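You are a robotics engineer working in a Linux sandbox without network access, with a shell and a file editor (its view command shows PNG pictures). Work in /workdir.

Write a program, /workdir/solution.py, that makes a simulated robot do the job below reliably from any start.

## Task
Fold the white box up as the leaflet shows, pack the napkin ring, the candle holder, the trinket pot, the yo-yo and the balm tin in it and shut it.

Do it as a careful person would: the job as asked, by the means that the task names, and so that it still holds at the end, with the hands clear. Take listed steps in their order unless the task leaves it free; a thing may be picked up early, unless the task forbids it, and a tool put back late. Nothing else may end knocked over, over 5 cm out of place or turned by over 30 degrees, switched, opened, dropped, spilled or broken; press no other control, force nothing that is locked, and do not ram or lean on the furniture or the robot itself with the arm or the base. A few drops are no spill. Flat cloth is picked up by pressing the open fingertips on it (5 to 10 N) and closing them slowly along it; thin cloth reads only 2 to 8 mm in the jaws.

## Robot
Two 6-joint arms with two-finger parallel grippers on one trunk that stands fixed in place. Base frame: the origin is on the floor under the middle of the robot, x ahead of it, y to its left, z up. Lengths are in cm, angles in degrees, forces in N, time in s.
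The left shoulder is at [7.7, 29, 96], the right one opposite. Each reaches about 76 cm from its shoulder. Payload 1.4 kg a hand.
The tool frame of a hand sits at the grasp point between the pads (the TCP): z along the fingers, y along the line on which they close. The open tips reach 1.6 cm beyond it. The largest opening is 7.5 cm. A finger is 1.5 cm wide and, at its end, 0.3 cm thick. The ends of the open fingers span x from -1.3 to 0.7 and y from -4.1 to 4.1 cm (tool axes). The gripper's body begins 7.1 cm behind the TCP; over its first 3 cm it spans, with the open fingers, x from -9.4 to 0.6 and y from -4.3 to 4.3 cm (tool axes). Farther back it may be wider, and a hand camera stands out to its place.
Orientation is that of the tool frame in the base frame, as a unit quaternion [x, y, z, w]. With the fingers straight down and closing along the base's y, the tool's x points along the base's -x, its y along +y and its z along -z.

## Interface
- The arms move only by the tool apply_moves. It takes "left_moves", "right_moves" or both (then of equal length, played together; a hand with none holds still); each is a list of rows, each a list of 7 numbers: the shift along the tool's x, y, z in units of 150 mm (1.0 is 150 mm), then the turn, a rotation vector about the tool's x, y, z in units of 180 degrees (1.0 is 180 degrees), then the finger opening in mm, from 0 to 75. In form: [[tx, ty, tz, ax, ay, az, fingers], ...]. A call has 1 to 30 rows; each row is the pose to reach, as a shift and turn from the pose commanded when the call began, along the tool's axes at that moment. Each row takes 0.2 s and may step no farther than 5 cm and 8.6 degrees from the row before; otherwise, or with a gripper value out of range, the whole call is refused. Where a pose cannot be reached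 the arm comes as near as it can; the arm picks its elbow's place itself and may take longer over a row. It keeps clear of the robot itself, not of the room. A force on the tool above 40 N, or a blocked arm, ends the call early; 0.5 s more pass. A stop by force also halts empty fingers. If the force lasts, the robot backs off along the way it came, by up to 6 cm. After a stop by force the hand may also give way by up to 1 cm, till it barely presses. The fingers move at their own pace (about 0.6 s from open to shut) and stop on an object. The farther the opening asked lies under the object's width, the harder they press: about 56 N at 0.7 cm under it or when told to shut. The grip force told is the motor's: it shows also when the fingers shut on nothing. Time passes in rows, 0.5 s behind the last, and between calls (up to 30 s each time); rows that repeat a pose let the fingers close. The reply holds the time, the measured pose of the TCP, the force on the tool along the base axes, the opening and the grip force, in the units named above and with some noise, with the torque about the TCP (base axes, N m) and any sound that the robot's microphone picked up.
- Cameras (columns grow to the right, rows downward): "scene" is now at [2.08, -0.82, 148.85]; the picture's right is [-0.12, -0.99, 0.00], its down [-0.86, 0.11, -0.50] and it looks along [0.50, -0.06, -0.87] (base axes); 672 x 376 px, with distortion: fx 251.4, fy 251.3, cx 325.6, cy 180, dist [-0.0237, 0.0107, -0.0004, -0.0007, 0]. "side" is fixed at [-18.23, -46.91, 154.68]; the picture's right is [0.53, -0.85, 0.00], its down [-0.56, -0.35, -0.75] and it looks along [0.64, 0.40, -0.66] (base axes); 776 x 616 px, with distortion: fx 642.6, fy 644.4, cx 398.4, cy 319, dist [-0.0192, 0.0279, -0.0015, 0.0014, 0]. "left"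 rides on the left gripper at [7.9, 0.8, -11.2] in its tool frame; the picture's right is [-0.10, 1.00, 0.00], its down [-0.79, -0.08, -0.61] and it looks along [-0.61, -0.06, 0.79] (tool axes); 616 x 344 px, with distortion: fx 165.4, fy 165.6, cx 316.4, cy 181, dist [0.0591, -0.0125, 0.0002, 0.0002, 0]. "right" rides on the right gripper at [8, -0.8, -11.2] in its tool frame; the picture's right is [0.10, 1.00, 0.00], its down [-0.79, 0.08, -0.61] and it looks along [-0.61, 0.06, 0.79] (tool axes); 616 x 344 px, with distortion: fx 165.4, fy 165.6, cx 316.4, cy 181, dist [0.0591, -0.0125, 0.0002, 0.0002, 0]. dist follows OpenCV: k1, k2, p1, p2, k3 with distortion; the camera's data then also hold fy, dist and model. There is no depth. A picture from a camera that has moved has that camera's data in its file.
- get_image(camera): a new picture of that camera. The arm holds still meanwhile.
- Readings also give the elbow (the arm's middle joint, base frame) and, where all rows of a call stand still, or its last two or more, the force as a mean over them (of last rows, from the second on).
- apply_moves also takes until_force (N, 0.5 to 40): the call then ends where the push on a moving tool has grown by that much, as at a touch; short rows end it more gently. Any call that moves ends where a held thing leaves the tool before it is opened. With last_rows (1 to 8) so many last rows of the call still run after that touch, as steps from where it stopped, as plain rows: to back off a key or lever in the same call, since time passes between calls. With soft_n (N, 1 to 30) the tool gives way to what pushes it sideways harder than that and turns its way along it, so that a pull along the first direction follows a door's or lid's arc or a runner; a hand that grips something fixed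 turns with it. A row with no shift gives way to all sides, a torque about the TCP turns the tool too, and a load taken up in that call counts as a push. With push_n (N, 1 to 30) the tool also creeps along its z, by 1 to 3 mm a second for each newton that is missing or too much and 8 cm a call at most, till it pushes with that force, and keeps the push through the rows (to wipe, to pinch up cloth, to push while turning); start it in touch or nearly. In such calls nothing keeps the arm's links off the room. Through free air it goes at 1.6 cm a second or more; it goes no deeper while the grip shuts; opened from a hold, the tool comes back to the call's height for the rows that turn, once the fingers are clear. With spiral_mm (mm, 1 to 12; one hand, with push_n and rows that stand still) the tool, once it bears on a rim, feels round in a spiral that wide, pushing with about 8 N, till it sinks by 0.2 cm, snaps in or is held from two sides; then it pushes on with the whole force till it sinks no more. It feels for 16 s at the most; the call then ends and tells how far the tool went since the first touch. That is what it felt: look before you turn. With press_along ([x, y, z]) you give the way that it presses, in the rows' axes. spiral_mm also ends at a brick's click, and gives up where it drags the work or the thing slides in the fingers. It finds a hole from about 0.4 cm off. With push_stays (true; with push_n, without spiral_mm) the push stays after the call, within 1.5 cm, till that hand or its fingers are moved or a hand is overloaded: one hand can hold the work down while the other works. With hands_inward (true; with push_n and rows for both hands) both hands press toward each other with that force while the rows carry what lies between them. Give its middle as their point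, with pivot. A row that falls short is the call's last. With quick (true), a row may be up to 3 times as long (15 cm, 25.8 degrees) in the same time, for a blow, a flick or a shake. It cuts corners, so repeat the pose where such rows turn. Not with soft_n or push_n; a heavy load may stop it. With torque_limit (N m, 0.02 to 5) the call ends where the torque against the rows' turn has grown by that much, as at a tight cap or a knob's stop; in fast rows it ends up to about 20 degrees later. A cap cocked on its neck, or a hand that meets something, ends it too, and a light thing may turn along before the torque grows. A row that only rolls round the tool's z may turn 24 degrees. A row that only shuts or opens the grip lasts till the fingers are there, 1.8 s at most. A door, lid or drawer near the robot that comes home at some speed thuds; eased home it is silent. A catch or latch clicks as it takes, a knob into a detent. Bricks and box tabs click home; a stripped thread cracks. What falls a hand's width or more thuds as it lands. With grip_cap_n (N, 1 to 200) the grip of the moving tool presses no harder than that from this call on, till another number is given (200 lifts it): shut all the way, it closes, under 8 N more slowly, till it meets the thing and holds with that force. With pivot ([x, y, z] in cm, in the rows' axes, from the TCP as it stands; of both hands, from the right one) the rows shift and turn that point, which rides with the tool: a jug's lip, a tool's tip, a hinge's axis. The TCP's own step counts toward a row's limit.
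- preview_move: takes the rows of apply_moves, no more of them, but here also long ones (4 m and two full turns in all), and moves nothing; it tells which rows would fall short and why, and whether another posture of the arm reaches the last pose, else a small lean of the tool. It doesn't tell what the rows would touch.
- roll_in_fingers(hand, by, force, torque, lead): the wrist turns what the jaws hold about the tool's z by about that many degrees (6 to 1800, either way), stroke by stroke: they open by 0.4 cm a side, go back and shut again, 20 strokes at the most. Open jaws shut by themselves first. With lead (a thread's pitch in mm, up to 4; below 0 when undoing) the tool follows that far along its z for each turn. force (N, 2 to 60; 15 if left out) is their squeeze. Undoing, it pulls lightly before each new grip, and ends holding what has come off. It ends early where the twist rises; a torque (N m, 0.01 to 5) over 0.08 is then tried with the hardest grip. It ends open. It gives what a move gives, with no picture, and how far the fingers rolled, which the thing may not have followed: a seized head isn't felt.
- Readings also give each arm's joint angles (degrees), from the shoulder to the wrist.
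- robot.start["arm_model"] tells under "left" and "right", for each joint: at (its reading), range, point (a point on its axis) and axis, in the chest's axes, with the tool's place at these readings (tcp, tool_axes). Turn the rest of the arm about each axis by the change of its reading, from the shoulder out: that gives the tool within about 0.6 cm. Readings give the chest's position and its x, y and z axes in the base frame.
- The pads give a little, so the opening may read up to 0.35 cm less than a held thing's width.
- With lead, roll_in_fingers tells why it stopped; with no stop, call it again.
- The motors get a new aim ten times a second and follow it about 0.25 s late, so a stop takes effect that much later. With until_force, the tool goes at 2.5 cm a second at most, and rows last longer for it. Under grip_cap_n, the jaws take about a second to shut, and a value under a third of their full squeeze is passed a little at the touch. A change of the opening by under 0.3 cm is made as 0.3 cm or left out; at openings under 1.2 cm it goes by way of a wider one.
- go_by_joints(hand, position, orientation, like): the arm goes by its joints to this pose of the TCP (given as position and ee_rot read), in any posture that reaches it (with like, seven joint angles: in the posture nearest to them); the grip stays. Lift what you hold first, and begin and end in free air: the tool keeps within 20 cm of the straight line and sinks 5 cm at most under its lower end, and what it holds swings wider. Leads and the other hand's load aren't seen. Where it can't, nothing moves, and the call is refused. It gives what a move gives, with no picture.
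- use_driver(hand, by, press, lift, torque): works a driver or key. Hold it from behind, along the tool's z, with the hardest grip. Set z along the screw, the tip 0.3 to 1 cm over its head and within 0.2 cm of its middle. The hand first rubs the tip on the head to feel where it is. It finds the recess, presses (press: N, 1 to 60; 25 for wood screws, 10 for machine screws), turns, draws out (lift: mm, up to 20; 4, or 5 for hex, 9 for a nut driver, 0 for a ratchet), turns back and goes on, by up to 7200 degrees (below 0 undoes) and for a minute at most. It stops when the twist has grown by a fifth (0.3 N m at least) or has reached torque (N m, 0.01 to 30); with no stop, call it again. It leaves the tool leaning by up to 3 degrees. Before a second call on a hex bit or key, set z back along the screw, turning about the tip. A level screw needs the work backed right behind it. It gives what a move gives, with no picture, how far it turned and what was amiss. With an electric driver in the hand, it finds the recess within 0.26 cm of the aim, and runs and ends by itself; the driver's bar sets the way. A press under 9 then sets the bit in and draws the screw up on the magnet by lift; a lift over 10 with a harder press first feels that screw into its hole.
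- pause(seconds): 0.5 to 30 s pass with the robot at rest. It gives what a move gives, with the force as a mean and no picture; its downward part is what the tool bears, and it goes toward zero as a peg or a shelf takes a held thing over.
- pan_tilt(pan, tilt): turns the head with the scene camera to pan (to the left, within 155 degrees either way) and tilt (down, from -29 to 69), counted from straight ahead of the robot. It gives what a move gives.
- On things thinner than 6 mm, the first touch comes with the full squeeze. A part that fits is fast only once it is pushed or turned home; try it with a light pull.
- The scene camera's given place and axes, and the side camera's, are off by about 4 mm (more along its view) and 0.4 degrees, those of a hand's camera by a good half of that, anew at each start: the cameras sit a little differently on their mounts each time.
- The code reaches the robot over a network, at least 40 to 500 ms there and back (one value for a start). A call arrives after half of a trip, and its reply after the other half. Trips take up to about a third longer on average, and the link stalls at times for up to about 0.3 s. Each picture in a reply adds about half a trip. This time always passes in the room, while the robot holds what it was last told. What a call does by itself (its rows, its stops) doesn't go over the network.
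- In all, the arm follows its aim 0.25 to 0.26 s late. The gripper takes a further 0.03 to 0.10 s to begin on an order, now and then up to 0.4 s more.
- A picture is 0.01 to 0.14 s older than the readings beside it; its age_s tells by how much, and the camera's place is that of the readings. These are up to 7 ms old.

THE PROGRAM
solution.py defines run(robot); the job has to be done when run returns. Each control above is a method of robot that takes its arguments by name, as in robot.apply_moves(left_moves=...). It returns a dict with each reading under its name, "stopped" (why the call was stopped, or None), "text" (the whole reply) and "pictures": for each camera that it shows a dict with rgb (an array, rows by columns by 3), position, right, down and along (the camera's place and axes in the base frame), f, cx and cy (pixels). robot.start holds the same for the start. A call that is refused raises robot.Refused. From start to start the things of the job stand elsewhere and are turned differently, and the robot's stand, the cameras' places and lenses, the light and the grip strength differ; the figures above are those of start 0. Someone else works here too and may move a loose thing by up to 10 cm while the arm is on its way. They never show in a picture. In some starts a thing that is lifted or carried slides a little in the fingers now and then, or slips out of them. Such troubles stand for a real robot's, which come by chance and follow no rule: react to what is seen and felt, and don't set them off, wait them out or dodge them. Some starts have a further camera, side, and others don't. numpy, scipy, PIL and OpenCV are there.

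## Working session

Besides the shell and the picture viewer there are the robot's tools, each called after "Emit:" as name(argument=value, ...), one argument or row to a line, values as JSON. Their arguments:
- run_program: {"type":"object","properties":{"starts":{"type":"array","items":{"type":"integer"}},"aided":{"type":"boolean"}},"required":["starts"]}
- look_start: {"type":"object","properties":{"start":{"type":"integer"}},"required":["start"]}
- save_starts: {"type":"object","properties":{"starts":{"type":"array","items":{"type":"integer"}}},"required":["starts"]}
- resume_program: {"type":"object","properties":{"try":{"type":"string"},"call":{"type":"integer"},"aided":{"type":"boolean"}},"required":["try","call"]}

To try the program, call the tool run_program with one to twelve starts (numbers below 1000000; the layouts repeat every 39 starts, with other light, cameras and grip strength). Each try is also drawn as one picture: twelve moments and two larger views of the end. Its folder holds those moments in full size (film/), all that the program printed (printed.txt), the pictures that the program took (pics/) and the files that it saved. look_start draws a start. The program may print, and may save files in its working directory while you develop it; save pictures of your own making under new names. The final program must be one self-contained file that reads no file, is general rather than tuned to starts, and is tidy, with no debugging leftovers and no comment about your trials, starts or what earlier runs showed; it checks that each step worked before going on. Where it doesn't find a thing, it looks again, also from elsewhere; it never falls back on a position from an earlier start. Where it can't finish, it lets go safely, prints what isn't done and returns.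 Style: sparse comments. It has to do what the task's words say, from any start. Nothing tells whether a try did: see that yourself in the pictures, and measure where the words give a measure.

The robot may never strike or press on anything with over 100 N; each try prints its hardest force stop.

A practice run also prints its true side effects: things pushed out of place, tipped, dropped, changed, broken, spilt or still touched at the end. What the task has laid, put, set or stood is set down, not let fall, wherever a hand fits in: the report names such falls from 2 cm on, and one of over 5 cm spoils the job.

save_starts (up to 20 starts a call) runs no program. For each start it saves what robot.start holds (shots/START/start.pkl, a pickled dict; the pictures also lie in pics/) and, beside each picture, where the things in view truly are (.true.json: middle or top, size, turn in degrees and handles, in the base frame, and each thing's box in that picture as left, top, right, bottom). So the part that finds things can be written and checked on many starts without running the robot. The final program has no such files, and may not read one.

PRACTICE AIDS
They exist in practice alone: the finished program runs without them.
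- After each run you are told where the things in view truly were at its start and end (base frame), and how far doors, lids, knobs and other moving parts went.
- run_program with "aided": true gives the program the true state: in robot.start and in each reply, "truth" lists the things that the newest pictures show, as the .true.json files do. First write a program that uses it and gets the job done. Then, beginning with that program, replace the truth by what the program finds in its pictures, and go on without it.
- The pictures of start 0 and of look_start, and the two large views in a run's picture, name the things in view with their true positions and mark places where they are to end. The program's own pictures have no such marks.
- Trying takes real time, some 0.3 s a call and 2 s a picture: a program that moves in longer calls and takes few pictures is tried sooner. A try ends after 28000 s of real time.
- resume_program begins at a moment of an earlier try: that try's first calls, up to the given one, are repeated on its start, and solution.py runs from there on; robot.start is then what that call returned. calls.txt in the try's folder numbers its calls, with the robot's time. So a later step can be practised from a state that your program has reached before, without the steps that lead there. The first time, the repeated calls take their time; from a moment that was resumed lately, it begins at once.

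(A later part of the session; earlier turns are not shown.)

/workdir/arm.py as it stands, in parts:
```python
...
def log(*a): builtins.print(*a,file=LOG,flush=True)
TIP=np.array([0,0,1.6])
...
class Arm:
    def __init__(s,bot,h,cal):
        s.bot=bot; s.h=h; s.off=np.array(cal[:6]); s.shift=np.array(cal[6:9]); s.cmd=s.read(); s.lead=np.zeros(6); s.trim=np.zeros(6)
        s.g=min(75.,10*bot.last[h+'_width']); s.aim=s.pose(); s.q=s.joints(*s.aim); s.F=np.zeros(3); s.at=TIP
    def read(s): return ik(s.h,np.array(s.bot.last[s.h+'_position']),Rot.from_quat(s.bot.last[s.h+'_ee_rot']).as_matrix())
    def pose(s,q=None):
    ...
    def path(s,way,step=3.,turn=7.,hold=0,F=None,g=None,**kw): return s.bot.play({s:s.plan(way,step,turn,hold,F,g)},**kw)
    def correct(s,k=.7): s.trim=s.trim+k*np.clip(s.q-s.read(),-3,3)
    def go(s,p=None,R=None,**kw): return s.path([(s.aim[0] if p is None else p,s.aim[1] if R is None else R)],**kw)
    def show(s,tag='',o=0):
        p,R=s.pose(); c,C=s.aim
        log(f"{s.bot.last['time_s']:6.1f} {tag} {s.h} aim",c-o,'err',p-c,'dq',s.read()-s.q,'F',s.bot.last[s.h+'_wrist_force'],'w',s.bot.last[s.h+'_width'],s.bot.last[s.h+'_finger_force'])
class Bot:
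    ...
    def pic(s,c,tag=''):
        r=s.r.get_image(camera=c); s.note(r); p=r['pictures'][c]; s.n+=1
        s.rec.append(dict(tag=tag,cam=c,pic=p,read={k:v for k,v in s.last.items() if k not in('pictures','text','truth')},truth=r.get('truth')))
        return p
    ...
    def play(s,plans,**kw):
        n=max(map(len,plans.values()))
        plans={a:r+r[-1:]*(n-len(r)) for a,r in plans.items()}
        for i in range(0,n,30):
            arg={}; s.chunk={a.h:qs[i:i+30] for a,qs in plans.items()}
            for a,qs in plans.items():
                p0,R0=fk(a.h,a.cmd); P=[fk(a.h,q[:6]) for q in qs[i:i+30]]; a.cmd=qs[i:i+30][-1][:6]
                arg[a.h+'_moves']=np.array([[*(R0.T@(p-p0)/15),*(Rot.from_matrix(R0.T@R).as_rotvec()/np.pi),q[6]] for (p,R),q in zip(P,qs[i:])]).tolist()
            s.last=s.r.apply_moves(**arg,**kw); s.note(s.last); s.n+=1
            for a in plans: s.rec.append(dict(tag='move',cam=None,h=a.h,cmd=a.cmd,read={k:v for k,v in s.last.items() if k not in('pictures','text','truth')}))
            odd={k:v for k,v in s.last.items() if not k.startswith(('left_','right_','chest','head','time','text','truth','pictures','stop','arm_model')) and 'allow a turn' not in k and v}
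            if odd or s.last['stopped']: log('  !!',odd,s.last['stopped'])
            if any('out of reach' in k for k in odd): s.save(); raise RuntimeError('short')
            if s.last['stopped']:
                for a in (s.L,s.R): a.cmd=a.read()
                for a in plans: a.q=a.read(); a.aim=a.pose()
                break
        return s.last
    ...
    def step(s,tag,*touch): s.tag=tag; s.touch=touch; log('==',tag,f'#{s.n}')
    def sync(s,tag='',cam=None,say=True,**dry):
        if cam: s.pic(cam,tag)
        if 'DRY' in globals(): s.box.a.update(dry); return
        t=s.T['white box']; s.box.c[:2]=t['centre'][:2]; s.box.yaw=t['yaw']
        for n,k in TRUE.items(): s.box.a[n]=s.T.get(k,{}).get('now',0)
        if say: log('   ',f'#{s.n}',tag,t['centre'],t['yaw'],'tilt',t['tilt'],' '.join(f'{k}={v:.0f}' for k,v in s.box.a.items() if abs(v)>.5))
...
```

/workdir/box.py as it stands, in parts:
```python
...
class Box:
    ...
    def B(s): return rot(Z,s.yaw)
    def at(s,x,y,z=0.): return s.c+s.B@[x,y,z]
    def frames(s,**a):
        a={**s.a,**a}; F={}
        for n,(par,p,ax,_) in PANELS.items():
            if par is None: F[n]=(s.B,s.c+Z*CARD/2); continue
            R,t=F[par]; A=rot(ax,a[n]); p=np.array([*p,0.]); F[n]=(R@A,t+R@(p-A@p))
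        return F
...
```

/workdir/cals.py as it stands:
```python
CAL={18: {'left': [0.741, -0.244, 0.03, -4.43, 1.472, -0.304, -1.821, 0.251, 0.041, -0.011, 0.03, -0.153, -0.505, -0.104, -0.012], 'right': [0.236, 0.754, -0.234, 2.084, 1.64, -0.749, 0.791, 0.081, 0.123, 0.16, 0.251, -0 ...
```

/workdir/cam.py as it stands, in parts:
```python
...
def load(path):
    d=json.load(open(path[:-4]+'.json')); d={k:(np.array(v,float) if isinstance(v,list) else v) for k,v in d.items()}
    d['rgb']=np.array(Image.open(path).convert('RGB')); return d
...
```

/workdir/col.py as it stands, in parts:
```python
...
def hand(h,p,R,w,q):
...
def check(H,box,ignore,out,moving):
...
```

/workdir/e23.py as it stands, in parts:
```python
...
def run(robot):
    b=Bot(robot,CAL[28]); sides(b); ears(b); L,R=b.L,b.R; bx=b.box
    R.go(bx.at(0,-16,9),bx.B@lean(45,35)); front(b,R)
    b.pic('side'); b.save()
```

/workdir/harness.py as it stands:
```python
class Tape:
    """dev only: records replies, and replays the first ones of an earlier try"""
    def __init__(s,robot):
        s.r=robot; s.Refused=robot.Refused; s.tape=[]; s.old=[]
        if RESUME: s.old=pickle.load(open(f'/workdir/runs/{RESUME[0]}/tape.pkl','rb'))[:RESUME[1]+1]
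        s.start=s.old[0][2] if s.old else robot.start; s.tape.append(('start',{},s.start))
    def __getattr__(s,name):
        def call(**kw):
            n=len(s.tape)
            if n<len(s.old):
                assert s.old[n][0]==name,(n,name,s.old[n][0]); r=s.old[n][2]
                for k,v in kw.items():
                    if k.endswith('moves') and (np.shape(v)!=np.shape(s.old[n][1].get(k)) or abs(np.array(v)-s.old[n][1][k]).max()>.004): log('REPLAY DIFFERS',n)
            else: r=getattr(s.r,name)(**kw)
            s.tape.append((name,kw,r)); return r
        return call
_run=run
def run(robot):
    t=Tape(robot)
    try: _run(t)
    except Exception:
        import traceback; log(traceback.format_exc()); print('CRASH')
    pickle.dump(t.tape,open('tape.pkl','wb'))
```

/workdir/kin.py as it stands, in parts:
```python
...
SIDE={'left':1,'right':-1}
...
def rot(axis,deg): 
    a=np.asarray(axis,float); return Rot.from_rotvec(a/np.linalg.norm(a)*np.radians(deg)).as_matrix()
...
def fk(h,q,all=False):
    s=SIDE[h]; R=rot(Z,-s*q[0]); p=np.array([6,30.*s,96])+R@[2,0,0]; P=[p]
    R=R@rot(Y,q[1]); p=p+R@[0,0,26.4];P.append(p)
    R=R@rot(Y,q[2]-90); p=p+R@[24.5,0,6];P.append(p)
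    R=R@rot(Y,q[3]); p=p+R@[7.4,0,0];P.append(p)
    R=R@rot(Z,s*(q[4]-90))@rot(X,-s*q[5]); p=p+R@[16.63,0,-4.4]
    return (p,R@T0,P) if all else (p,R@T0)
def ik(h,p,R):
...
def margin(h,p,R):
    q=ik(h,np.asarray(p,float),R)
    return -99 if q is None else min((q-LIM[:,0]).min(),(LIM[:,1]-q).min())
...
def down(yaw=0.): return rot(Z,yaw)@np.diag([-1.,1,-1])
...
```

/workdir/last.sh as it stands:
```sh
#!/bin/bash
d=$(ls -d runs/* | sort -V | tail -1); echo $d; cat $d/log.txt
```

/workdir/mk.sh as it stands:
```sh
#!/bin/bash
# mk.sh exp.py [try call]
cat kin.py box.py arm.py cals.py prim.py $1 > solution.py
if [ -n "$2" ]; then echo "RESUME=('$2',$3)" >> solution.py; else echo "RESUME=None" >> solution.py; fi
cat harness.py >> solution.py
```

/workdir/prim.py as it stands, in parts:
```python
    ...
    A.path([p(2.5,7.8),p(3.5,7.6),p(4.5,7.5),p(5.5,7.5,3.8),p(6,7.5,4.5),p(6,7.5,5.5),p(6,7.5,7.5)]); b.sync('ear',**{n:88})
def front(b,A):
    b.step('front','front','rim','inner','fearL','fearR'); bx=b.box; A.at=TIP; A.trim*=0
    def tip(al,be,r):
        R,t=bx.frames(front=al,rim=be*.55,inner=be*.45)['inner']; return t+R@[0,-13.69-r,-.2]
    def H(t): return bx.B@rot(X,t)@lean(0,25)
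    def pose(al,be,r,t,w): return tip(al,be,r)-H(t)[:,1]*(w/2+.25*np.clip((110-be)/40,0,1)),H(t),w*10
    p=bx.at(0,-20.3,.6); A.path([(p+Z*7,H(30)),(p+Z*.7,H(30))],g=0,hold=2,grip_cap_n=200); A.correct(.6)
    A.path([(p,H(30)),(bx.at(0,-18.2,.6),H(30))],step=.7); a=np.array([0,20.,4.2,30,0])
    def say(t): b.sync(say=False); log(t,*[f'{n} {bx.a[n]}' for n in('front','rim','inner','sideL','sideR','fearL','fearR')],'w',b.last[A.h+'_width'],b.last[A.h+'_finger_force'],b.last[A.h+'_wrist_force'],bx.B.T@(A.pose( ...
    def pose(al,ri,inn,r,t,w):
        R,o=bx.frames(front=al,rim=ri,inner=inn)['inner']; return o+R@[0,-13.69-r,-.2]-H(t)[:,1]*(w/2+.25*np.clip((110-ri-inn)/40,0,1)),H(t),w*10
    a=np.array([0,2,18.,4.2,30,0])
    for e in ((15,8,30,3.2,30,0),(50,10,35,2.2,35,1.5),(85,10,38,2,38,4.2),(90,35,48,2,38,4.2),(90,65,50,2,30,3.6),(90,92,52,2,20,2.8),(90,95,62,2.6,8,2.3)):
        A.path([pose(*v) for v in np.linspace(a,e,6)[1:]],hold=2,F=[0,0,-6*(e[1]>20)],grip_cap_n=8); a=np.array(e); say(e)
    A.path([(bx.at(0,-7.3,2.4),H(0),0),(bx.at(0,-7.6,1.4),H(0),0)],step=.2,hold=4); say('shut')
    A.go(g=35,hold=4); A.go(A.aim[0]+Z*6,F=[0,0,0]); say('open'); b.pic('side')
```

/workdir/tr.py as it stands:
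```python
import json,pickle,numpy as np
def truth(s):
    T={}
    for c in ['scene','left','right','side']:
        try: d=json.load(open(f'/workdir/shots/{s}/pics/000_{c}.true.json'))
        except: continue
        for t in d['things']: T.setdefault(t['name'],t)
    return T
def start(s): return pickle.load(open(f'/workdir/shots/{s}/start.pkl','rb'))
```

```bash
cd /workdir
cat > s1.py <<'E'
import col,itertools,numpy as np
from col import *
def lean(az,tilt,spin=0.): return rot(Z,az)@rot(Y,-tilt)@down(spin)
bx=Box((38.5,18.5),0); bx.a.update(front=90,rim=69,inner=111,sideL=90,sideR=90,fearL=90,fearR=90,bearL=90,bearR=90)
def H(h,p,R,w):
    p=p-R[:,2]*1.6; q=ik(h,p,R); m=margin(h,p,R)
    return (hand(h,p,R,w,q),m) if m>8 else (None,m)
res=[]
for xR,tR in itertools.product((-3,0,2,4),(20,30,42)):
    r,m=H('right',bx.at(xR,-7.6,2.6),lean(0,tR),.9)
    if r is None: continue
    o={}; SR_=SPH['right']
    for xL,az,t,sp in itertools.product((-6,-4,6),(-150,-120,-90,-60,-30),(30,45,58),(0,90,-90,180)):
        if abs(xL-xR)<4: continue
        l,m2=H('left',bx.at(xL,-7.4,5.6),lean(az,t,sp),0)
        if l is None: continue
        o={}; check({'left':l,'right':r},bx,('rim','inner','front','fearL','fearR'),o,['left','right'])
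        res.append((min(o['hands'][0],o['self'][0]+1,o['plat'][0],o['table'][0],o['box'][0]+1.5),xR,tR,xL,az,t,sp,round(m),round(m2),o))
res.sort(key=lambda v:-v[0])
for r in res[:25]: print(r)
E
time python3 s1.py
```

```text
Traceback (most recent call last):
  File "/workdir/s1.py", line 18, in <module>
    res.append((min(o['hands'][0],o['self'][0]+1,o['plat'][0],o['table'][0],o['box'][0]+1.5),xR,tR,xL,az,t,sp,round(m),round(m2),o))
                                                              ~^^^^^^^^^
KeyError: 'table'

real	0m0.495s
user	0m0.531s
sys	0m0.040s
```

```bash
cd /workdir && sed -i "s/o={}; check(/o={k:(8.9,'') for k in('hands','self','plat','table','box')}; check(/" s1.py && time python3 s1.py
```

```text
(2.2, -3, 42, 6, -120, 30, 0, 51, 16, {'hands': (3.3, 'Lbody'), 'self': (7.9, ''), 'plat': (2.2, 'rcam'), 'table': (5.0, 'rcam'), 'box': (0.8, 'lfing/sideR')})
(2.2, -3, 42, 6, -90, 30, 0, 51, 50, {'hands': (2.8, 'Lbody'), 'self': (7.5, ''), 'plat': (2.2, 'rcam'), 'table': (5.0, 'rcam'), 'box': (0.8, 'rfing/sideL')})
(2.2, -3, 42, 6, -90, 30, 180, 51, 18, {'hands': (2.9, 'Lbody'), 'self': (8.7, ''), 'plat': (2.2, 'rcam'), 'table': (5.0, 'rcam'), 'box': (0.8, 'lfing/sideR')})
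(2.2, -3, 42, 6, -90, 45, 0, 51, 45, {'hands': (2.9, 'Lbody'), 'self': (7.4, ''), 'plat': (2.2, 'rcam'), 'table': (5.0, 'rcam'), 'box': (0.8, 'rfing/sideL')})
(2.0, -3, 20, 6, -120, 30, 90, 42, 17, {'hands': (3.1, 'Lfing'), 'self': (3.0, ''), 'plat': (3.7, 'rcam'), 'table': (8.9, ''), 'box': (0.5, 'lfing/sideR')})
(2.0, -3, 20, 6, -90, 45, 90, 42, 44, {'hands': (2.3, 'Lfing'), 'self': (4.0, ''), 'plat': (3.7, 'rcam'), 'table': (8.7, 'lbody'), 'box': (0.5, 'lfing/sideR')})
(2.0, -3, 30, 6, -120, 30, 90, 53, 17, {'hands': (4.8, 'Lcam'), 'self': (4.6, ''), 'plat': (2.1, 'rcam'), 'table': (8.1, 'rcam'), 'box': (0.5, 'lfing/sideR')})
(2.0, -3, 30, 6, -90, 45, 90, 53, 44, {'hands': (4.0, 'Lcam'), 'self': (3.9, ''), 'plat': (2.1, 'rcam'), 'table': (8.1, 'rcam'), 'box': (0.5, 'lfing/sideR')})
(2.0, -3, 42, 6, -120, 30, 90, 51, 17, {'hands': (5.9, 'Lcam'), 'self': (7.2, ''), 'plat': (2.2, 'rcam'), 'table': (5.0, 'rcam'), 'box': (0.5, 'lfing/sideR')})
(2.0, -3, 42, 6, -90, 45, 90, 51, 44, {'hands': (4.0, 'Lcam'), 'self': (5.2, ''), 'plat': (2.2, 'rcam'), 'table': (5.0, 'rcam'), 'box': (0.5, 'lfing/sideR')})
(2.0, 0, 30, 6, -120, 30, 90, 52, 17, {'hands': (2.1, 'Lbody'), 'self': (3.4, ''), 'plat': (5.1, 'rcam'), 'table': (8.1, 'rcam'), 'box': (0.5, 'lfing/sideR')})
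(2.0, 0, 42, 6, -120, 30, 90, 53, 17, {'hands': (4.2, 'Lbody'), 'self': (5.6, ''), 'plat': (4.4, 'rcam'), 'table': (5.0, 'rcam'), 'box': (0.5, 'lfing/sideR')})
(2.0, 0, 42, 6, -90, 45, 90, 53, 44, {'hands': (3.5, 'Lfing'), 'self': (3.8, ''), 'plat': (4.4, 'rcam'), 'table': (5.0, 'rcam'), 'box': (0.5, 'lfing/sideR')})
(2.0, 2, 42, 6, -120, 30, 90, 53, 17, {'hands': (2.4, 'Lfing'), 'self': (4.2, ''), 'plat': (6.2, 'rcam'), 'table': (5.0, 'rcam'), 'box': (0.5, 'lfing/sideR')})
(1.8, -3, 20, 6, -120, 30, 180, 42, 24, {'hands': (2.0, 'Lbody'), 'self': (5.4, ''), 'plat': (3.7, 'rcam'), 'table': (8.4, 'lbody'), 'box': (0.3, 'lfing/sideR')})
(1.8, -3, 20, 6, -90, 58, 90, 42, 30, {'hands': (2.7, 'Lbody'), 'self': (6.2, ''), 'plat': (3.7, 'rcam'), 'table': (6.6, 'lbody'), 'box': (0.3, 'lfing/sideR')})
(1.8, -3, 30, 6, -120, 30, 180, 53, 24, {'hands': (3.9, 'Lbody'), 'self': (7.6, ''), 'plat': (2.1, 'rcam'), 'table': (8.1, 'rcam'), 'box': (0.3, 'lfing/sideR')})
(1.8, -3, 30, 6, -90, 58, 90, 53, 30, {'hands': (4.7, 'Lfing'), 'self': (6.9, ''), 'plat': (2.1, 'rcam'), 'table': (6.6, 'lbody'), 'box': (0.3, 'lfing/sideR')})
(1.8, -3, 42, 6, -120, 30, 180, 51, 24, {'hands': (5.9, 'Lbody'), 'self': (8.9, ''), 'plat': (2.2, 'rcam'), 'table': (5.0, 'rcam'), 'box': (0.3, 'lfing/sideR')})
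(1.8, -3, 42, 6, -90, 58, 90, 51, 30, {'hands': (5.8, 'Lcam'), 'self': (7.7, ''), 'plat': (2.2, 'rcam'), 'table': (5.0, 'rcam'), 'box': (0.3, 'lfing/sideR')})
(1.8, 0, 30, 6, -90, 58, 90, 52, 30, {'hands': (2.1, 'Lbody'), 'self': (6.3, ''), 'plat': (5.1, 'rcam'), 'table': (6.6, 'lbody'), 'box': (0.3, 'lfing/sideR')})
(1.8, 0, 42, 6, -120, 30, 180, 53, 24, {'hands': (3.4, 'Lbody'), 'self': (8.9, ''), 'plat': (4.4, 'rcam'), 'table': (5.0, 'rcam'), 'box': (0.3, 'lfing/sideR')})
(1.8, 0, 42, 6, -90, 58, 90, 53, 30, {'hands': (4.0, 'Lfing'), 'self': (6.7, ''), 'plat': (4.4, 'rcam'), 'table': (5.0, 'rcam'), 'box': (0.3, 'lfing/sideR')})
(1.8, 2, 42, 6, -120, 30, 180, 53, 24, {'hands': (1.9, 'Lfing'), 'self': (6.9, ''), 'plat': (6.2, 'rcam'), 'table': (5.0, 'rcam'), 'box': (0.3, 'lfing/sideR')})
(1.8, 2, 42, 6, -90, 58, 90, 53, 30, {'hands': (2.1, 'Lfing'), 'self': (6.6, ''), 'plat': (6.2, 'rcam'), 'table': (5.0, 'rcam'), 'box': (0.3, 'lfing/sideR')})
real	0m7.034s
user	0m7.208s
sys	0m0.028s
```

```bash
cd /workdir && python3 - <<'E'
s=open('prim.py').read()
i=s.index("def front(b,A):")
s=s[:i]+"""def front(b,A,B,x=-1.5):
    b.step('front','front','rim','inner','fearL','fearR'); bx=b.box; A.at=TIP; A.trim*=0
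    def tip(al,be,r):
        R,t=bx.frames(front=al,rim=be*.5,inner=be*.5)['inner']; return t+R@[x,-13.69-r,-.2]
    def H(t): return bx.B@rot(X,t)@lean(0,38)
    def pose(al,be,r,t,w): return tip(al,be,r)-H(t)[:,1]*(w/2+.25*np.clip((110-be)/40,0,1)),H(t),w*10
    def say(t): b.sync(say=False); log(t,*[f'{n} {bx.a[n]}' for n in('front','rim','inner','sideL','sideR','fearL','fearR')],'w',b.last[A.h+'_width'],b.last[A.h+'_finger_force'],b.last[A.h+'_wrist_force'],bx.B.T@(A.pose()[0]-bx.c),b.last[B.h+'_wrist_force'])
    p=bx.at(x,-20.3,.6); A.path([(p+Z*7,H(30)),(p+Z*.7,H(30))],g=0,hold=2,grip_cap_n=200); A.correct(.6)
    A.path([(p,H(30)),(bx.at(x,-18.2,.7),H(30))],step=.7); a=np.array([0,20.,4.2,30,0])
    for e in ((20,35,3.8,30,0),(50,45,3.4,32,2),(80,50,3.2,35,5),(90,85,3.4,35,6.2),(90,110,3.6,25,5.2),(90,135,3.6,12,3.7)):
        A.path([pose(*v) for v in np.linspace(a,e,6)[1:]],hold=2,grip_cap_n=12); a=np.array(e); say(e)
    A.path([(bx.at(x,-6.6,2.8),H(5),37),(bx.at(x,-7.1,2.7),H(2),0),(bx.at(x,-7.6,2.6),H(0),0)],step=.2,hold=6); say('shut'); bx.a.update(front=90,rim=69,inner=111)
    b.step('seat','front','rim','inner','fearL','fearR'); G=bx.B@lean(-90,35); B.go(F=[0,0,0],hold=1)
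    B.path([(bx.at(2,3.7,7),G),(bx.at(5,-1,8),G),(bx.at(5,-7.45,7),G)],hold=2); B.correct()
    B.go(bx.at(5,-7.45,5.8),step=.3); say('on')
    for f in (8,16,24,32): B.go(F=[0,0,-f],hold=4); say(f)
    B.go(F=[0,0,0],hold=1); B.path([(bx.at(5,-7.45,7.5),G),(bx.at(5,4,11),G)]); say('off')
    A.go(g=35,hold=4); A.go(A.aim[0]+Z*6,F=[0,0,0]); say('open'); b.pic('side')
"""
open('prim.py','w').write(s)
s=open('e23.py').read().replace('front(b,R)','front(b,R,L)'); open('e23.py','w').write(s)
s=open('arm.py').read()
s=s.replace("""        for i in range(0,n,30):
            arg={};""","""        i=0
        while i<n:
            for a in (s.L,s.R):
                if a not in plans and a.restore is not None: plans[a]=[a.restore]*n
                a.restore=None
            arg={};""")
s=s.replace("""            if s.last['stopped']:
                for a in (s.L,s.R): a.cmd=a.read()
""","""            was=i; i+=30
            for a,qs in plans.items(): a.row=qs[min(i,n)-1]
            if s.last['stopped']:
                for a in (s.L,s.R):
                    a.cmd=a.read()
                    if a not in plans and a.F.any() and s.n>114: a.restore=a.row
                if 'left the tool' in s.last['stopped']: i=was+max(1,int(s.last['stopped'].split('row ')[1].split()[0])-1); continue
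""")
s=s.replace("s.at=TIP\n    def read","s.at=TIP; s.restore=None\n    def read")
open('arm.py','w').write(s)
E
./mk.sh e23.py 028_start28 114; python3 dry.py 28 'front,seat'
```

```text
front          plat 2.6(rcam) table 2.4(rcam) hands 2.4(Lfing) box 2.4(rfing/sideL)
seat           hands 0.2(Lbody) self 2.1() box 0.6(lfing/bearR) plat 2.6(rcam)
dry ok, t= 259
```

```bash
cd /workdir && sed -i 's/x=-1.5):/x=-2.3):/; s/lean(0,38)/lean(0,40)/; s/bx.at(5,-7.45/bx.at(5.6,-7.45/g; s/bx.at(5,-1,8)/bx.at(5.6,0,8)/; s/(bx.at(2,3.7,7),G)/(bx.at(0,3.7,7.5),G)/; s/G=bx.B@lean(-90,35)/G=bx.B@lean(-97,38)/' prim.py && ./mk.sh e23.py 028_start28 114; python3 dry.py 28 'front,seat'
```

```text
front          plat 1.6(rcam) table 2.0(rcam) hands 2.6(Lfing) box 1.5(rfing/sideL)
seat           hands 2.1(Lbody) self 2.2() box 0.6(lfing/bearR) plat 1.6(rcam)
dry ok, t= 259
```

Emit:
resume_program(
  try="028_start28",
  call=114,
  aided=true,
)

```text
start 28: the program ran to its end; ended at 285 s after 23 calls; force stops 1, the hardest at 58 N; side effects: none; picture: runs/035_start28/film.png
truly, at the start (base frame, cm): white box middle [40.3, 21.9, 74.1], turned 8.0 degrees; napkin ring middle [40.8, -13.0, 75.0], turned -77.0 degrees; white box inside top [40.3, 22.1, 74.3], turned 8.0 degrees; candle holder middle [39.6, -25.4, 75.0], turned 97.0 degrees; trinket pot middle [32.2, -9.9, 75.1], turned 38.0 degrees; yo-yo middle [55.7, -17.6, 75.1], turned -125.0 degrees; balm tin middle [47.3, -5.2, 74.9], turned -77.0 degrees; white box left front ear middle [31.6, 10.2, 74.1], turned to -0.0 degrees (shut 90.0, open 0.0); white box left side middle [30.2, 20.6, 74.1], turned to -0.0 degrees (shut 90.0, open 0.0); white box front wall middle [41.7, 11.6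, 74.1], turned to -0.0 degrees (shut 90.0, open 0.0); white box wall top middle [42.1, 8.7, 74.1], turned to -0.0 degrees (shut 90.0, open 0.0); white box inner wall middle [42.5, 5.9, 74.1], turned to -0.0 degrees (shut 90.0, open 0.0); white box left back ear middle [28.8, 30.9, 74.1], turned to 0.0 degrees (shut 90.0, open 0.0); white box back wall middle [38.9, 32.3, 74.1], turned to -0.0 degrees (shut 90.0, open 0.0); white box right front ear middle [51.8, 12.9, 74.1], turned to -0.0 degrees (shut 90.0, open 0.0); white box right side middle [50.4, 23.3, 74.1], turned to -0.0 degrees (shut 90.0, open 0.0)
truly, at the end (base frame, cm): white box middle [37.9, 20.1, 74.1], turned 6.0 degrees; napkin ring middle [40.8, -13.0, 75.0], turned -77.0 degrees; white box inside top [37.9, 20.3, 74.3], turned 6.0 degrees; candle holder middle [39.6, -25.4, 75.0], turned 97.0 degrees; trinket pot middle [32.2, -9.9, 75.1], turned 38.0 degrees; yo-yo middle [55.7, -17.6, 75.1], turned -125.0 degrees; balm tin middle [47.3, -5.2, 74.9], turned -77.0 degrees; white box inner wall middle [38.8, 11.7, 79.3], turned to 79.8 degrees (shut 90.0, open 0.0); white box wall top middle [39.0, 9.2, 78.5], turned to 38.3 degrees (shut 90.0, open 0.0); white box left front ear middle [33.9, 12.0, 76.8], turned to 87.9 degrees (shut 90.0, open 0.0); white box front wall middle [38.9, 10.7, 76.2], turned to 52.2 degrees (shut 90.0, open 0.0); white box right front ear middle [43.4, 13.1, 76.7], turned to 89.3 degrees (shut 90.0, open 0.0); white box right back ear middle [41.9, 28.2, 76.7], turned to 88.5 degrees (shut 90.0, open 0.0); white box right side middle [45.6, 20.9, 76.7], turned to 89.5 degrees (shut 90.0, open 0.0); white box left side middle [30.2, 19.4, 76.7], turned to 87.9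 degrees (shut 90.0, open 0.0); white box left back ear middle [32.3, 27.3, 76.8], turned to 87.5 degrees (shut 90.0, open 0.0)
truly, parts that move: white box left front ear turns from 90 (shut) to 0 (open) degrees: -0 at the start, -0 to 90.1 on the way, 87.9 at the end; white box left side turns from 90 (shut) to 0 (open) degrees: -0 at the start, -0 to 89.4 on the way, 87.9 at the end; white box front wall turns from 90 (shut) to 0 (open) degrees: -0 at the start, -0 to 90.5 on the way, 52.2 at the end; white box wall top turns from 90 (shut) to 0 (open) degrees: -0 at the start, -0 to 71.8 on the way, 38.3 at the end; white box inner wall turns from 90 (shut) to 0 (open) degrees: -0 at the start, -0 to 134.4 on the way, 79.8 at the end; white box left back ear turns from 90 (shut) to 0 (open) degrees: 0 at the start, 0 to 88 on the way, 87.5 at the end; white box back wall turns from 90 (shut) to 0 (open) degrees: -0 at the start, -0 to 2.3 on the way, 2.3 at the end; white box right front ear turns from 90 (shut) to 0 (open) degrees: -0 at the start, -0 to 90.8 on the way, 89.3 at the end
```

```bash
cd /workdir && ./last.sh | tail -22
```

```text
  40 > 32.2 side 89.5 [6.8, 2.1, -0.2]
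  100 > 97.9 side 85.4 [-5.8, -5.1, 1.7]
  140 > 137.8 side 79.4 [-7.7, -5.6, 1.5]
  pinch > 165.3 side 91.3 [-7.3, -5.8, -0.3] 1.54 0.1
    #114 ear [38.3, 19.4, 74.1] 6.0 tilt 0 inner=18 sideL=88 fearL=88 bearL=88 sideR=90 fearR=91 bearR=89
== front #115
  !! {} stopped in row 3 (right hand): the force on the tool passed its limit at 58 N (the readings are from after the stop); the commanded pose is now the measured one
(20, 35, 3.8, 30, 0) front 0.6 rim 12.0 inner 47.7 sideL 87.7 sideR 89.7 fearL 88.4 fearR 90.8 w 0.0 0.0 [-0.1, -5.5, -1.7] [ -2.3  -16.54   4.66] [-1.8, 1.4, 28.3]
(50, 45, 3.4, 32, 2) front 33.5 rim 14.3 inner 61.5 sideL 87.7 sideR 89.7 fearL 88.4 fearR 90.8 w 1.98 0.0 [-3.5, -5.4, 1.9] [ -1.74 -12.47   7.47] [-2.3, 1.0, 27.8]
(80, 50, 3.2, 35, 5) front 69.5 rim 11.6 inner 60.6 sideL 87.7 sideR 89.7 fearL 88.4 fearR 90.2 w 4.97 0.1 [-1.3, -1.6, 3.8] [-1.51 -8.64  7.37] [-2.3, 1.5, 27.0]
(90, 85, 3.4, 35, 6.2) front 90.5 rim 12.1 inner 66.5 sideL 87.7 sideR 89.7 fearL 90.1 fearR 90.2 w 6.18 0.5 [-2.6, -4.0, 4.0] [-1.38 -6.01  5.34] [-2.1, 1.1, 27.9]
(90, 110, 3.6, 25, 5.2) front 90.5 rim 12.0 inner 91.1 sideL 87.7 sideR 89.7 fearL 90.0 fearR 90.2 w 5.06 0.5 [-0.3, -2.4, 2.9] [-1.09 -5.9   4.25] [-3.0, 2.8, 26.8]
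(90, 135, 3.6, 12, 3.7) front 87.6 rim 7.5 inner 125.6 sideL 87.6 sideR 89.7 fearL 89.4 fearR 90.2 w 3.67 0.5 [-1.4, -2.9, 3.2] [-1.12 -6.4   3.16] [-1.0, 1.4, 27.6]
shut front 90.5 rim 14.8 inner 134.4 sideL 88.0 sideR 89.7 fearL 89.9 fearR 90.2 w 2.4 7.5 [0.4, -3.7, 0.2] [-1.15 -6.81  2.97] [-0.6, 1.7, 28.5]
== seat #124
on front 90.5 rim 20.1 inner 134.1 sideL 88.7 sideR 89.7 fearL 89.9 fearR 90.2 w 2.09 7.4 [0.7, -1.9, 0.4] [-1.29 -7.01  2.93] [-0.5, 1.3, 5.2]
8 front 90.5 rim 24.2 inner 133.2 sideL 88.9 sideR 89.7 fearL 89.9 fearR 90.0 w 1.94 8.1 [1.6, -0.2, 3.4] [-1.13 -7.14  2.91] [-4.5, 1.6, 10.7]
16 front 90.5 rim 29.7 inner 131.2 sideL 89.1 sideR 89.8 fearL 89.9 fearR 90.0 w 1.76 7.0 [1.2, 0.1, 2.4] [-1.13 -7.23  2.91] [0.1, 1.4, 16.5]
24 front 90.5 rim 40.8 inner 127.0 sideL 89.4 sideR 89.9 fearL 89.9 fearR 90.0 w 1.41 6.9 [-1.3, -6.6, 1.4] [-1.15 -7.4   2.87] [-2.7, 3.8, 22.8]
32 front 90.2 rim 71.8 inner 108.3 sideL 89.3 sideR 90.0 fearL 89.8 fearR 89.8 w 0.88 31.1 [-1.5, -5.3, 0.4] [-1.14 -7.63  2.81] [-2.4, 2.6, 24.7]
off front 90.2 rim 71.2 inner 108.9 sideL 89.3 sideR 89.9 fearL 89.7 fearR 89.7 w 0.88 31.7 [-1.9, -3.2, 1.7] [-1.17 -7.57  2.84] [0.7, -0.3, -1.8]
open front 81.8 rim 41.9 inner 88.0 sideL 89.0 sideR 89.7 fearL 89.0 fearR 89.4 w 3.5 0.1 [1.1, 0.1, -3.2] [-1.25 -6.22  8.73] [4.5, -0.4, -0.7]
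```

```bash
cd /workdir && python3 - <<'E'
s=open('prim.py').read()
s=s.replace("""    B.go(F=[0,0,0],hold=1); B.path([(bx.at(5.6,-7.45,7.5)""","""    for cap in (8,5,3): A.go(g=0,hold=5,grip_cap_n=cap); say(f'cap{cap}')
    B.go(F=[0,0,-40],hold=4); say(40)
    B.go(F=[0,0,0],hold=1); B.path([(bx.at(5.6,-7.45,7.5)""")
open('prim.py','w').write(s)
E
./mk.sh e23.py 035_start28 131; sed -n 113,118p runs/035_start28/calls.txt
```

```text
113 236.8 s apply_moves
114 239.0 s apply_moves
115 241.8 s apply_moves
116 245.2 s apply_moves
117 246.4 s apply_moves
118 248.7 s apply_moves
```

Emit:
resume_program(
  try="035_start28",
  call=131,
  aided=true,
)

```text
start 28: the program ran to its end; ended at 293 s after 10 calls; force stops 1, the hardest at 58 N; side effects: none; picture: runs/036_start28/film.png
truly, at the start (base frame, cm): white box middle [40.3, 21.9, 74.1], turned 8.0 degrees; napkin ring middle [40.8, -13.0, 75.0], turned -77.0 degrees; white box inside top [40.3, 22.1, 74.3], turned 8.0 degrees; candle holder middle [39.6, -25.4, 75.0], turned 97.0 degrees; trinket pot middle [32.2, -9.9, 75.1], turned 38.0 degrees; yo-yo middle [55.7, -17.6, 75.1], turned -125.0 degrees; balm tin middle [47.3, -5.2, 74.9], turned -77.0 degrees; white box left front ear middle [31.6, 10.2, 74.1], turned to -0.0 degrees (shut 90.0, open 0.0); white box left side middle [30.2, 20.6, 74.1], turned to -0.0 degrees (shut 90.0, open 0.0); white box front wall middle [41.7, 11.6, 74.1], turned to -0.0 degrees (shut 90.0, open 0.0); white box wall top middle [42.1, 8.7, 74.1], turned to -0.0 degrees (shut 90.0, open 0.0); white box inner wall middle [42.5, 5.9, 74.1], turned to -0.0 degrees (shut 90.0, open 0.0); white box left back ear middle [28.8, 30.9, 74.1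], turned to 0.0 degrees (shut 90.0, open 0.0); white box back wall middle [38.9, 32.3, 74.1], turned to -0.0 degrees (shut 90.0, open 0.0); white box right front ear middle [51.8, 12.9, 74.1], turned to -0.0 degrees (shut 90.0, open 0.0); white box right side middle [50.4, 23.3, 74.1], turned to -0.0 degrees (shut 90.0, open 0.0)
truly, at the end (base frame, cm): white box middle [37.9, 20.1, 74.1], turned 6.0 degrees; napkin ring middle [40.8, -13.0, 75.0], turned -77.0 degrees; white box inside top [37.9, 20.3, 74.3], turned 6.0 degrees; candle holder middle [39.6, -25.4, 75.0], turned 97.0 degrees; trinket pot middle [32.2, -9.9, 75.1], turned 38.0 degrees; yo-yo middle [55.7, -17.6, 75.1], turned -125.0 degrees; balm tin middle [47.3, -5.2, 74.9], turned -77.0 degrees; white box inner wall middle [38.8, 11.6, 79.3], turned to 78.9 degrees (shut 90.0, open 0.0); white box wall top middle [39.0, 9.1, 78.5], turned to 39.7 degrees (shut 90.0, open 0.0); white box left front ear middle [33.9, 12.0, 76.8], turned to 87.8 degrees (shut 90.0, open 0.0); white box front wall middle [38.9, 10.7, 76.2], turned to 52.2 degrees (shut 90.0, open 0.0); white box right front ear middle [43.4, 13.0, 76.7], turned to 89.3 degrees (shut 90.0, open 0.0); white box right back ear middle [42.0, 28.2, 76.7], turned to 88.5 degrees (shut 90.0, open 0.0); white box right side middle [45.6, 20.9, 76.7], turned to 89.5 degrees (shut 90.0, open 0.0); white box left side middle [30.2, 19.3, 76.7], turned to 87.9 degrees (shut 90.0, open 0.0); white box left back ear middle [32.3, 27.3, 76.8], turned to 87.5 degrees (shut 90.0, open 0.0)
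truly, parts that move: white box left front ear turns from 90 (shut) to 0 (open) degrees: -0 at the start, -0 to 90.1 on the way, 87.8 at the end; white box left side turns from 90 (shut) to 0 (open) degrees: -0 at the start, -0 to 89.4 on the way, 87.9 at the end; white box front wall turns from 90 (shut) to 0 (open) degrees: -0 at the start, -0 to 90.5 on the way, 52.2 at the end; white box wall top turns from 90 (shut) to 0 (open) degrees: -0 at the start, -0 to 71.9 on the way, 39.7 at the end; white box inner wall turns from 90 (shut) to 0 (open) degrees: -0 at the start, -0 to 134.4 on the way, 78.9 at the end; white box left back ear turns from 90 (shut) to 0 (open) degrees: 0 at the start, 0 to 88 on the way, 87.5 at the end; white box back wall turns from 90 (shut) to 0 (open) degrees: -0 at the start, -0 to 2.7 on the way, 2.7 at the end; white box right front ear turns from 90 (shut) to 0 (open) degrees: -0 at the start, -0 to 90.8 on the way, 89.3 at the end
```

```bash
cd /workdir && ./last.sh | tail -10
```

```text
8 front 90.5 rim 24.2 inner 133.2 sideL 88.9 sideR 89.7 fearL 89.9 fearR 90.0 w 1.94 8.1 [1.6, -0.2, 3.4] [-1.13 -7.14  2.91] [-4.5, 1.6, 10.7]
16 front 90.5 rim 29.7 inner 131.2 sideL 89.1 sideR 89.8 fearL 89.9 fearR 90.0 w 1.76 7.0 [1.2, 0.1, 2.4] [-1.13 -7.23  2.91] [0.1, 1.4, 16.5]
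24 front 90.5 rim 40.8 inner 127.0 sideL 89.4 sideR 89.9 fearL 89.9 fearR 90.0 w 1.41 6.9 [-1.3, -6.6, 1.4] [-1.15 -7.4   2.87] [-2.7, 3.8, 22.8]
32 front 90.2 rim 71.8 inner 108.3 sideL 89.3 sideR 90.0 fearL 89.8 fearR 89.8 w 0.88 31.1 [-1.5, -5.3, 0.4] [-1.14 -7.63  2.81] [-2.4, 2.6, 24.7]
cap8 front 90.2 rim 71.8 inner 108.3 sideL 89.3 sideR 90.0 fearL 89.8 fearR 89.8 w 0.88 31.1 [0.6, -4.6, 0.0] [-1.15 -7.61  2.82] [-1.7, 1.8, 24.7]
cap5 front 90.3 rim 71.8 inner 108.3 sideL 89.3 sideR 90.0 fearL 89.8 fearR 89.8 w 0.88 31.5 [-0.8, -4.4, 0.4] [-1.16 -7.6   2.82] [-1.7, 2.6, 25.5]
cap3 front 90.3 rim 71.8 inner 108.3 sideL 89.3 sideR 90.0 fearL 89.8 fearR 89.8 w 0.88 31.5 [-0.3, -3.5, 0.7] [-1.16 -7.6   2.82] [-2.0, 1.9, 23.9]
40 front 90.3 rim 71.9 inner 108.3 sideL 89.3 sideR 90.0 fearL 89.8 fearR 89.8 w 0.88 31.0 [0.0, -3.4, 2.0] [-1.16 -7.6   2.82] [-0.9, 1.8, 26.5]
off front 90.3 rim 71.3 inner 108.8 sideL 89.3 sideR 89.9 fearL 89.8 fearR 89.8 w 0.88 30.8 [-0.6, -2.9, 0.7] [-1.18 -7.57  2.84] [2.9, 0.4, -1.9]
open front 83.1 rim 44.3 inner 88.5 sideL 89.0 sideR 89.7 fearL 89.1 fearR 89.4 w 3.5 0.9 [0.1, 0.4, -2.3] [-1.21 -6.11  8.69] [0.9, -0.5, -2.1]
```

```bash
cd /workdir && cat > an12.py <<'E'
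import pickle,sys
exec(open('kin.py').read()); exec(open('cals.py').read())
np.set_printoptions(precision=2,suppress=True,linewidth=170)
t=pickle.load(open(f'runs/{sys.argv[1]}/tape.pkl','rb')); h=sys.argv[2]; cal=np.array(CAL[28][h])
for i in map(int,sys.argv[3:]):
    r=t[i][2]; q=ik(h,np.array(r[h+'_position']),Rot.from_quat(r[h+'_ee_rot']).as_matrix()); p,R=fk(h,q+cal[:6]); p=p+cal[6:9]
    print(i,'tip',p+R@[0,0,1.6],'corner',p+R@[.7,0,1.6],'cam',p+R@[8,.8*SIDE[h],-11.2],r[h+'_wrist_force'],r[h+'_torque'],r['stopped'])
E
python3 an12.py 035_start28 right 115 116 117 118; python3 an12.py 035_start28 left 126 127 128 129 130 131
```

```text
115 tip [39.68  3.26 82.19] corner [39.32  2.8  81.8 ] cam [31.82 -8.08 88.37] [4.2, 3.9, -1.2] [0.02, 0.06, 0.04] None
116 tip [37.11 -1.87 74.33] corner [36.54 -1.72 73.96] cam [23.32 -6.28 78.67] [-9.8, -9.1, 18.1] [-0.26, 0.14, -0.02] None
117 tip [37.17 -1.53 74.51] corner [36.59 -1.38 74.14] cam [23.41 -6.16 78.75] [-1.6, -1.3, 2.5] [0.07, -0.04, 0.0] stopped in row 3 (right hand): the force on the tool passed its limit at 58 N (the readings are from after the stop); the commanded pose is now the measured one
118 tip [38.04  2.7  78.66] corner [37.49  2.86 78.26] cam [23.97 -1.4  82.4 ] [-0.1, -5.5, -1.7] [-0.04, -0.02, 0.07] None
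126 tip [44.69 12.68 80.69] corner [44.69 13.24 80.27] cam [45.54 26.82 85.96] [-4.6, 1.2, 1.6] [-0.04, 0.03, -0.04] None
127 tip [44.55 12.74 79.69] corner [44.55 13.3  79.26] cam [45.37 26.89 84.96] [-0.5, 1.3, 5.2] [0.02, 0.0, -0.02] None
128 tip [44.49 12.7  79.53] corner [44.49 13.25 79.1 ] cam [45.28 26.88 84.71] [-4.5, 1.6, 10.7] [-0.07, -0.01, -0.08] None
129 tip [44.43 12.82 79.4 ] corner [44.42 13.37 78.97] cam [45.19 27.   84.58] [0.1, 1.4, 16.5] [-0.1, 0.06, -0.03] None
130 tip [44.33 12.88 79.17] corner [44.32 13.43 78.74] cam [45.12 27.03 84.4 ] [-2.7, 3.8, 22.8] [-0.24, 0.04, -0.03] None
131 tip [44.07 13.22 78.71] corner [44.05 13.77 78.28] cam [44.86 27.33 84.06] [-2.4, 2.6, 24.7] [-0.22, 0.04, -0.01] None
```

```bash
cd /workdir && python3 - <<'E'
s=open('prim.py').read()
i=s.index("    b.step('seat'")
s=s[:i]+"""    A.go(bx.at(x,-7.6,2.7),g=0,hold=5,grip_cap_n=200); say('hard')
    A.go(bx.at(x,-7.6,2.55),g=0,hold=5,grip_cap_n=5); say('soft')
    b.step('seat','front','rim','inner','fearL','fearR'); G=bx.B@lean(-90,4); B.go(F=[0,0,0],hold=1)
    B.path([(bx.at(1,3.7,8),B.aim[1]),(bx.at(5.6,2,9),G),(bx.at(5.6,-7.35,7),G)],hold=2); B.correct()
    B.go(bx.at(5.6,-7.35,5.6),step=.3); say('on'); B.show('',bx.c)
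    for f in (8,16,24,32): B.go(F=[0,0,-f],hold=4); say(f); B.show('',bx.c)
    B.go(F=[0,0,0],hold=1); B.path([(bx.at(5.6,-7.35,7.5),G),(bx.at(5,4,11),G)]); say('off')
    A.go(g=35,hold=4); A.go(A.aim[0]+Z*6,F=[0,0,0]); say('open'); b.pic('side')
"""
open('prim.py','w').write(s)
E
./mk.sh e23.py 035_start28 124;  python3 dry.py 28 'seat'
```

```text
seat           hands 1.0(Lbody) self 1.9() box 0.6(lfing/bearR) plat 1.6(rcam)
dry ok, t= 264
```

Emit:
resume_program(
  try="035_start28",
  call=124,
  aided=true,
)

```text
start 28: the program ran to its end; ended at 289 s after 15 calls; force stops 1, the hardest at 58 N; side effects: gift box front is still touched; gift box inner is still touched; picture: runs/037_start28/film.png
truly, at the start (base frame, cm): white box middle [40.3, 21.9, 74.1], turned 8.0 degrees; napkin ring middle [40.8, -13.0, 75.0], turned -77.0 degrees; white box inside top [40.3, 22.1, 74.3], turned 8.0 degrees; candle holder middle [39.6, -25.4, 75.0], turned 97.0 degrees; trinket pot middle [32.2, -9.9, 75.1], turned 38.0 degrees; yo-yo middle [55.7, -17.6, 75.1], turned -125.0 degrees; balm tin middle [47.3, -5.2, 74.9], turned -77.0 degrees; white box left front ear middle [31.6, 10.2, 74.1], turned to -0.0 degrees (shut 90.0, open 0.0); white box left side middle [30.2, 20.6, 74.1], turned to -0.0 degrees (shut 90.0, open 0.0); white box front wall middle [41.7, 11.6, 74.1], turned to -0.0 degrees (shut 90.0, open 0.0); white box wall top middle [42.1, 8.7, 74.1], turned to -0.0 degrees (shut 90.0, open 0.0); white box inner wall middle [42.5, 5.9, 74.1], turned to -0.0 degrees (shut 90.0, open 0.0); white box left back ear middle [28.8, 30.9, 74.1], turned to 0.0 degrees (shut 90.0, open 0.0); white box back wall middle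 [38.9, 32.3, 74.1], turned to -0.0 degrees (shut 90.0, open 0.0); white box right front ear middle [51.8, 12.9, 74.1], turned to -0.0 degrees (shut 90.0, open 0.0); white box right side middle [50.4, 23.3, 74.1], turned to -0.0 degrees (shut 90.0, open 0.0)
truly, at the end (base frame, cm): white box middle [38.0, 18.2, 77.7], turned 7.0 degrees; napkin ring middle [40.8, -13.0, 75.0], turned -77.0 degrees; white box inside top [37.9, 18.4, 77.8], turned 7.0 degrees; candle holder middle [39.6, -25.4, 75.0], turned 97.0 degrees; trinket pot middle [32.2, -9.9, 75.1], turned 38.0 degrees; yo-yo middle [55.7, -17.6, 75.1], turned -125.0 degrees; balm tin middle [47.3, -5.2, 74.9], turned -77.0 degrees; white box inner wall middle [38.6, 12.9, 82.7], turned to 95.5 degrees (shut 90.0, open 0.0); white box wall top middle [38.8, 11.0, 84.4], turned to 39.0 degrees (shut 90.0, open 0.0); white box left front ear middle [34.0, 10.6, 81.5], turned to 89.1 degrees (shut 90.0, open 0.0); white box front wall middle [38.8, 10.6, 81.6], turned to 84.0 degrees (shut 90.0, open 0.0); white box right front ear middle [43.5, 11.7, 81.5], turned to 89.5 degrees (shut 90.0, open 0.0); white box right back ear middle [41.8, 26.7, 79.0], turned to 88.7 degrees (shut 90.0, open 0.0); white box right side middle [45.5, 19.5, 80.3], turned to 89.6 degrees (shut 90.0, open 0.0); white box left side middle [30.3, 17.7, 80.3], turned to 88.8 degrees (shut 90.0, open 0.0); white box left back ear middle [32.2, 25.6, 79.1], turned to 87.8 degrees (shut 90.0, open 0.0)
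truly, parts that move: white box left front ear turns from 90 (shut) to 0 (open) degrees: -0 at the start, -0 to 90.1 on the way, 89.1 at the end; white box left side turns from 90 (shut) to 0 (open) degrees: -0 at the start, -0 to 89 on the way, 88.8 at the end; white box front wall turns from 90 (shut) to 0 (open) degrees: -0 at the start, -0 to 90.7 on the way, 84 at the end; white box wall top turns from 90 (shut) to 0 (open) degrees: -0 at the start, -0 to 59 on the way, 39 at the end; white box inner wall turns from 90 (shut) to 0 (open) degrees: -0 at the start, -0 to 134.4 on the way, 95.5 at the end; white box left back ear turns from 90 (shut) to 0 (open) degrees: 0 at the start, 0 to 88 on the way, 87.8 at the end; white box back wall turns from 90 (shut) to 0 (open) degrees: -0 at the start, -0 to 0.3 on the way, 0.2 at the end; white box right front ear turns from 90 (shut) to 0 (open) degrees: -0 at the start, -0 to 90.8 on the way, 89.5 at the end
```

```bash
cd /workdir && ./last.sh | tail -18
```

```text
(90, 110, 3.6, 25, 5.2) front 90.5 rim 12.0 inner 91.1 sideL 87.7 sideR 89.7 fearL 90.0 fearR 90.2 w 5.06 0.5 [-0.3, -2.4, 2.9] [-1.09 -5.9   4.25] [-3.0, 2.8, 26.8]
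(90, 135, 3.6, 12, 3.7) front 87.6 rim 7.5 inner 125.6 sideL 87.6 sideR 89.7 fearL 89.4 fearR 90.2 w 3.67 0.5 [-1.4, -2.9, 3.2] [-1.12 -6.4   3.16] [-1.0, 1.4, 27.6]
shut front 90.5 rim 14.8 inner 134.4 sideL 88.0 sideR 89.7 fearL 89.9 fearR 90.2 w 2.4 7.5 [0.4, -3.7, 0.2] [-1.15 -6.81  2.97] [-0.6, 1.7, 28.5]
hard front 90.7 rim 51.1 inner 125.4 sideL 88.9 sideR 89.7 fearL 90.0 fearR 90.0 w 0.9 39.7 [1.5, -4.7, -1.3] [-1.22 -7.44  2.97] [-2.0, 1.6, 28.3]
soft front 90.6 rim 56.4 inner 122.5 sideL 89.0 sideR 89.7 fearL 90.0 fearR 90.0 w 0.84 35.8 [0.1, -5.1, 2.5] [-1.25 -7.5   2.87] [-1.9, 2.2, 27.5]
== seat #126
on front 90.6 rim 57.5 inner 121.7 sideL 89.0 sideR 90.1 fearL 90.0 fearR 90.0 w 0.81 35.0 [-1.0, -4.0, 2.8] [-1.21 -7.58  2.88] [-0.5, -0.5, 3.0]
 275.2  left aim [ 6.55 -6.71  5.6 ] err [-0.08  0.15 -0.04] dq [ 0.03  0.17 -0.15  0.35  0.4   0.33] F [-0.5, -0.5, 3.0] w 0.0 38.8
8 front 90.6 rim 57.9 inner 121.4 sideL 89.0 sideR 90.1 fearL 90.0 fearR 90.0 w 0.81 35.5 [0.2, -3.5, 3.2] [-1.21 -7.57  2.88] [0.6, -1.4, 12.0]
 277.0  left aim [ 6.55 -6.71  5.6 ] err [-0.15  0.14 -0.17] dq [0.08 0.18 0.19 0.01 0.4  0.38] F [0.6, -1.4, 12.0] w 0.0 38.1
16 front 90.5 rim 58.2 inner 121.1 sideL 89.0 sideR 90.1 fearL 90.0 fearR 90.0 w 0.84 35.6 [0.3, -2.3, 2.6] [-1.19 -7.56  2.87] [-0.1, -2.1, 18.4]
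 278.8  left aim [ 6.55 -6.71  5.6 ] err [-0.18  0.2  -0.29] dq [-0.02  0.21  0.42 -0.22  0.29  0.45] F [-0.1, -2.1, 18.4] w 0.0 38.0
24 front 90.5 rim 58.6 inner 120.8 sideL 89.0 sideR 90.1 fearL 90.0 fearR 90.0 w 0.84 35.5 [-0.4, -3.0, 1.6] [-1.19 -7.56  2.87] [-1.3, -1.5, 24.0]
 280.6  left aim [ 6.55 -6.71  5.6 ] err [-0.3   0.23 -0.44] dq [-0.03  0.56  0.17  0.17  0.18  0.42] F [-1.3, -1.5, 24.0] w 0.0 38.5
32 front 90.5 rim 58.8 inner 120.6 sideL 89.0 sideR 90.1 fearL 90.0 fearR 90.0 w 0.84 35.1 [0.9, -1.1, 3.6] [-1.19 -7.55  2.87] [0.2, -2.1, 28.4]
 282.3  left aim [ 6.55 -6.71  5.6 ] err [-0.5   0.32 -0.71] dq [-0.    0.83  0.41  0.14  0.18  0.35] F [0.2, -2.1, 28.4] w 0.0 38.6
off front 90.5 rim 59.0 inner 120.4 sideL 89.0 sideR 90.1 fearL 90.0 fearR 90.0 w 0.84 35.1 [-0.2, -2.8, 3.3] [-1.22 -7.64  2.88] [4.7, -1.4, 0.0]
open front 84.2 rim 39.1 inner 96.1 sideL 88.8 sideR 89.7 fearL 89.2 fearR 89.5 w 3.54 1.0 [0.6, 0.2, -3.1] [-1.18 -6.    8.39] [3.3, -1.6, -0.2]
```

```bash
cd /workdir && python3 - <<'E'
s=open('prim.py').read()
s=s.replace("""for f in (8,16,24,32): B.go(F=[0,0,-f],hold=4); say(f); B.show('',bx.c)
""","""for f in (8,16,24): B.go(F=[0,0,-f],hold=4); say(f); B.show('',bx.c)
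    for g in (14,10,13,9,12,8): A.go(g=g,hold=6); say(f'g{g}')
""").replace("A.go(g=35,hold=4); A.go(A.aim[0]+Z*6,F=[0,0,0])","A.go(g=35,hold=4); A.go(A.aim[0]+Z*.1,F=[0,0,0])")
open('prim.py','w').write(s)
E
./mk.sh e23.py 037_start28 132
```

```text
(no output)
```

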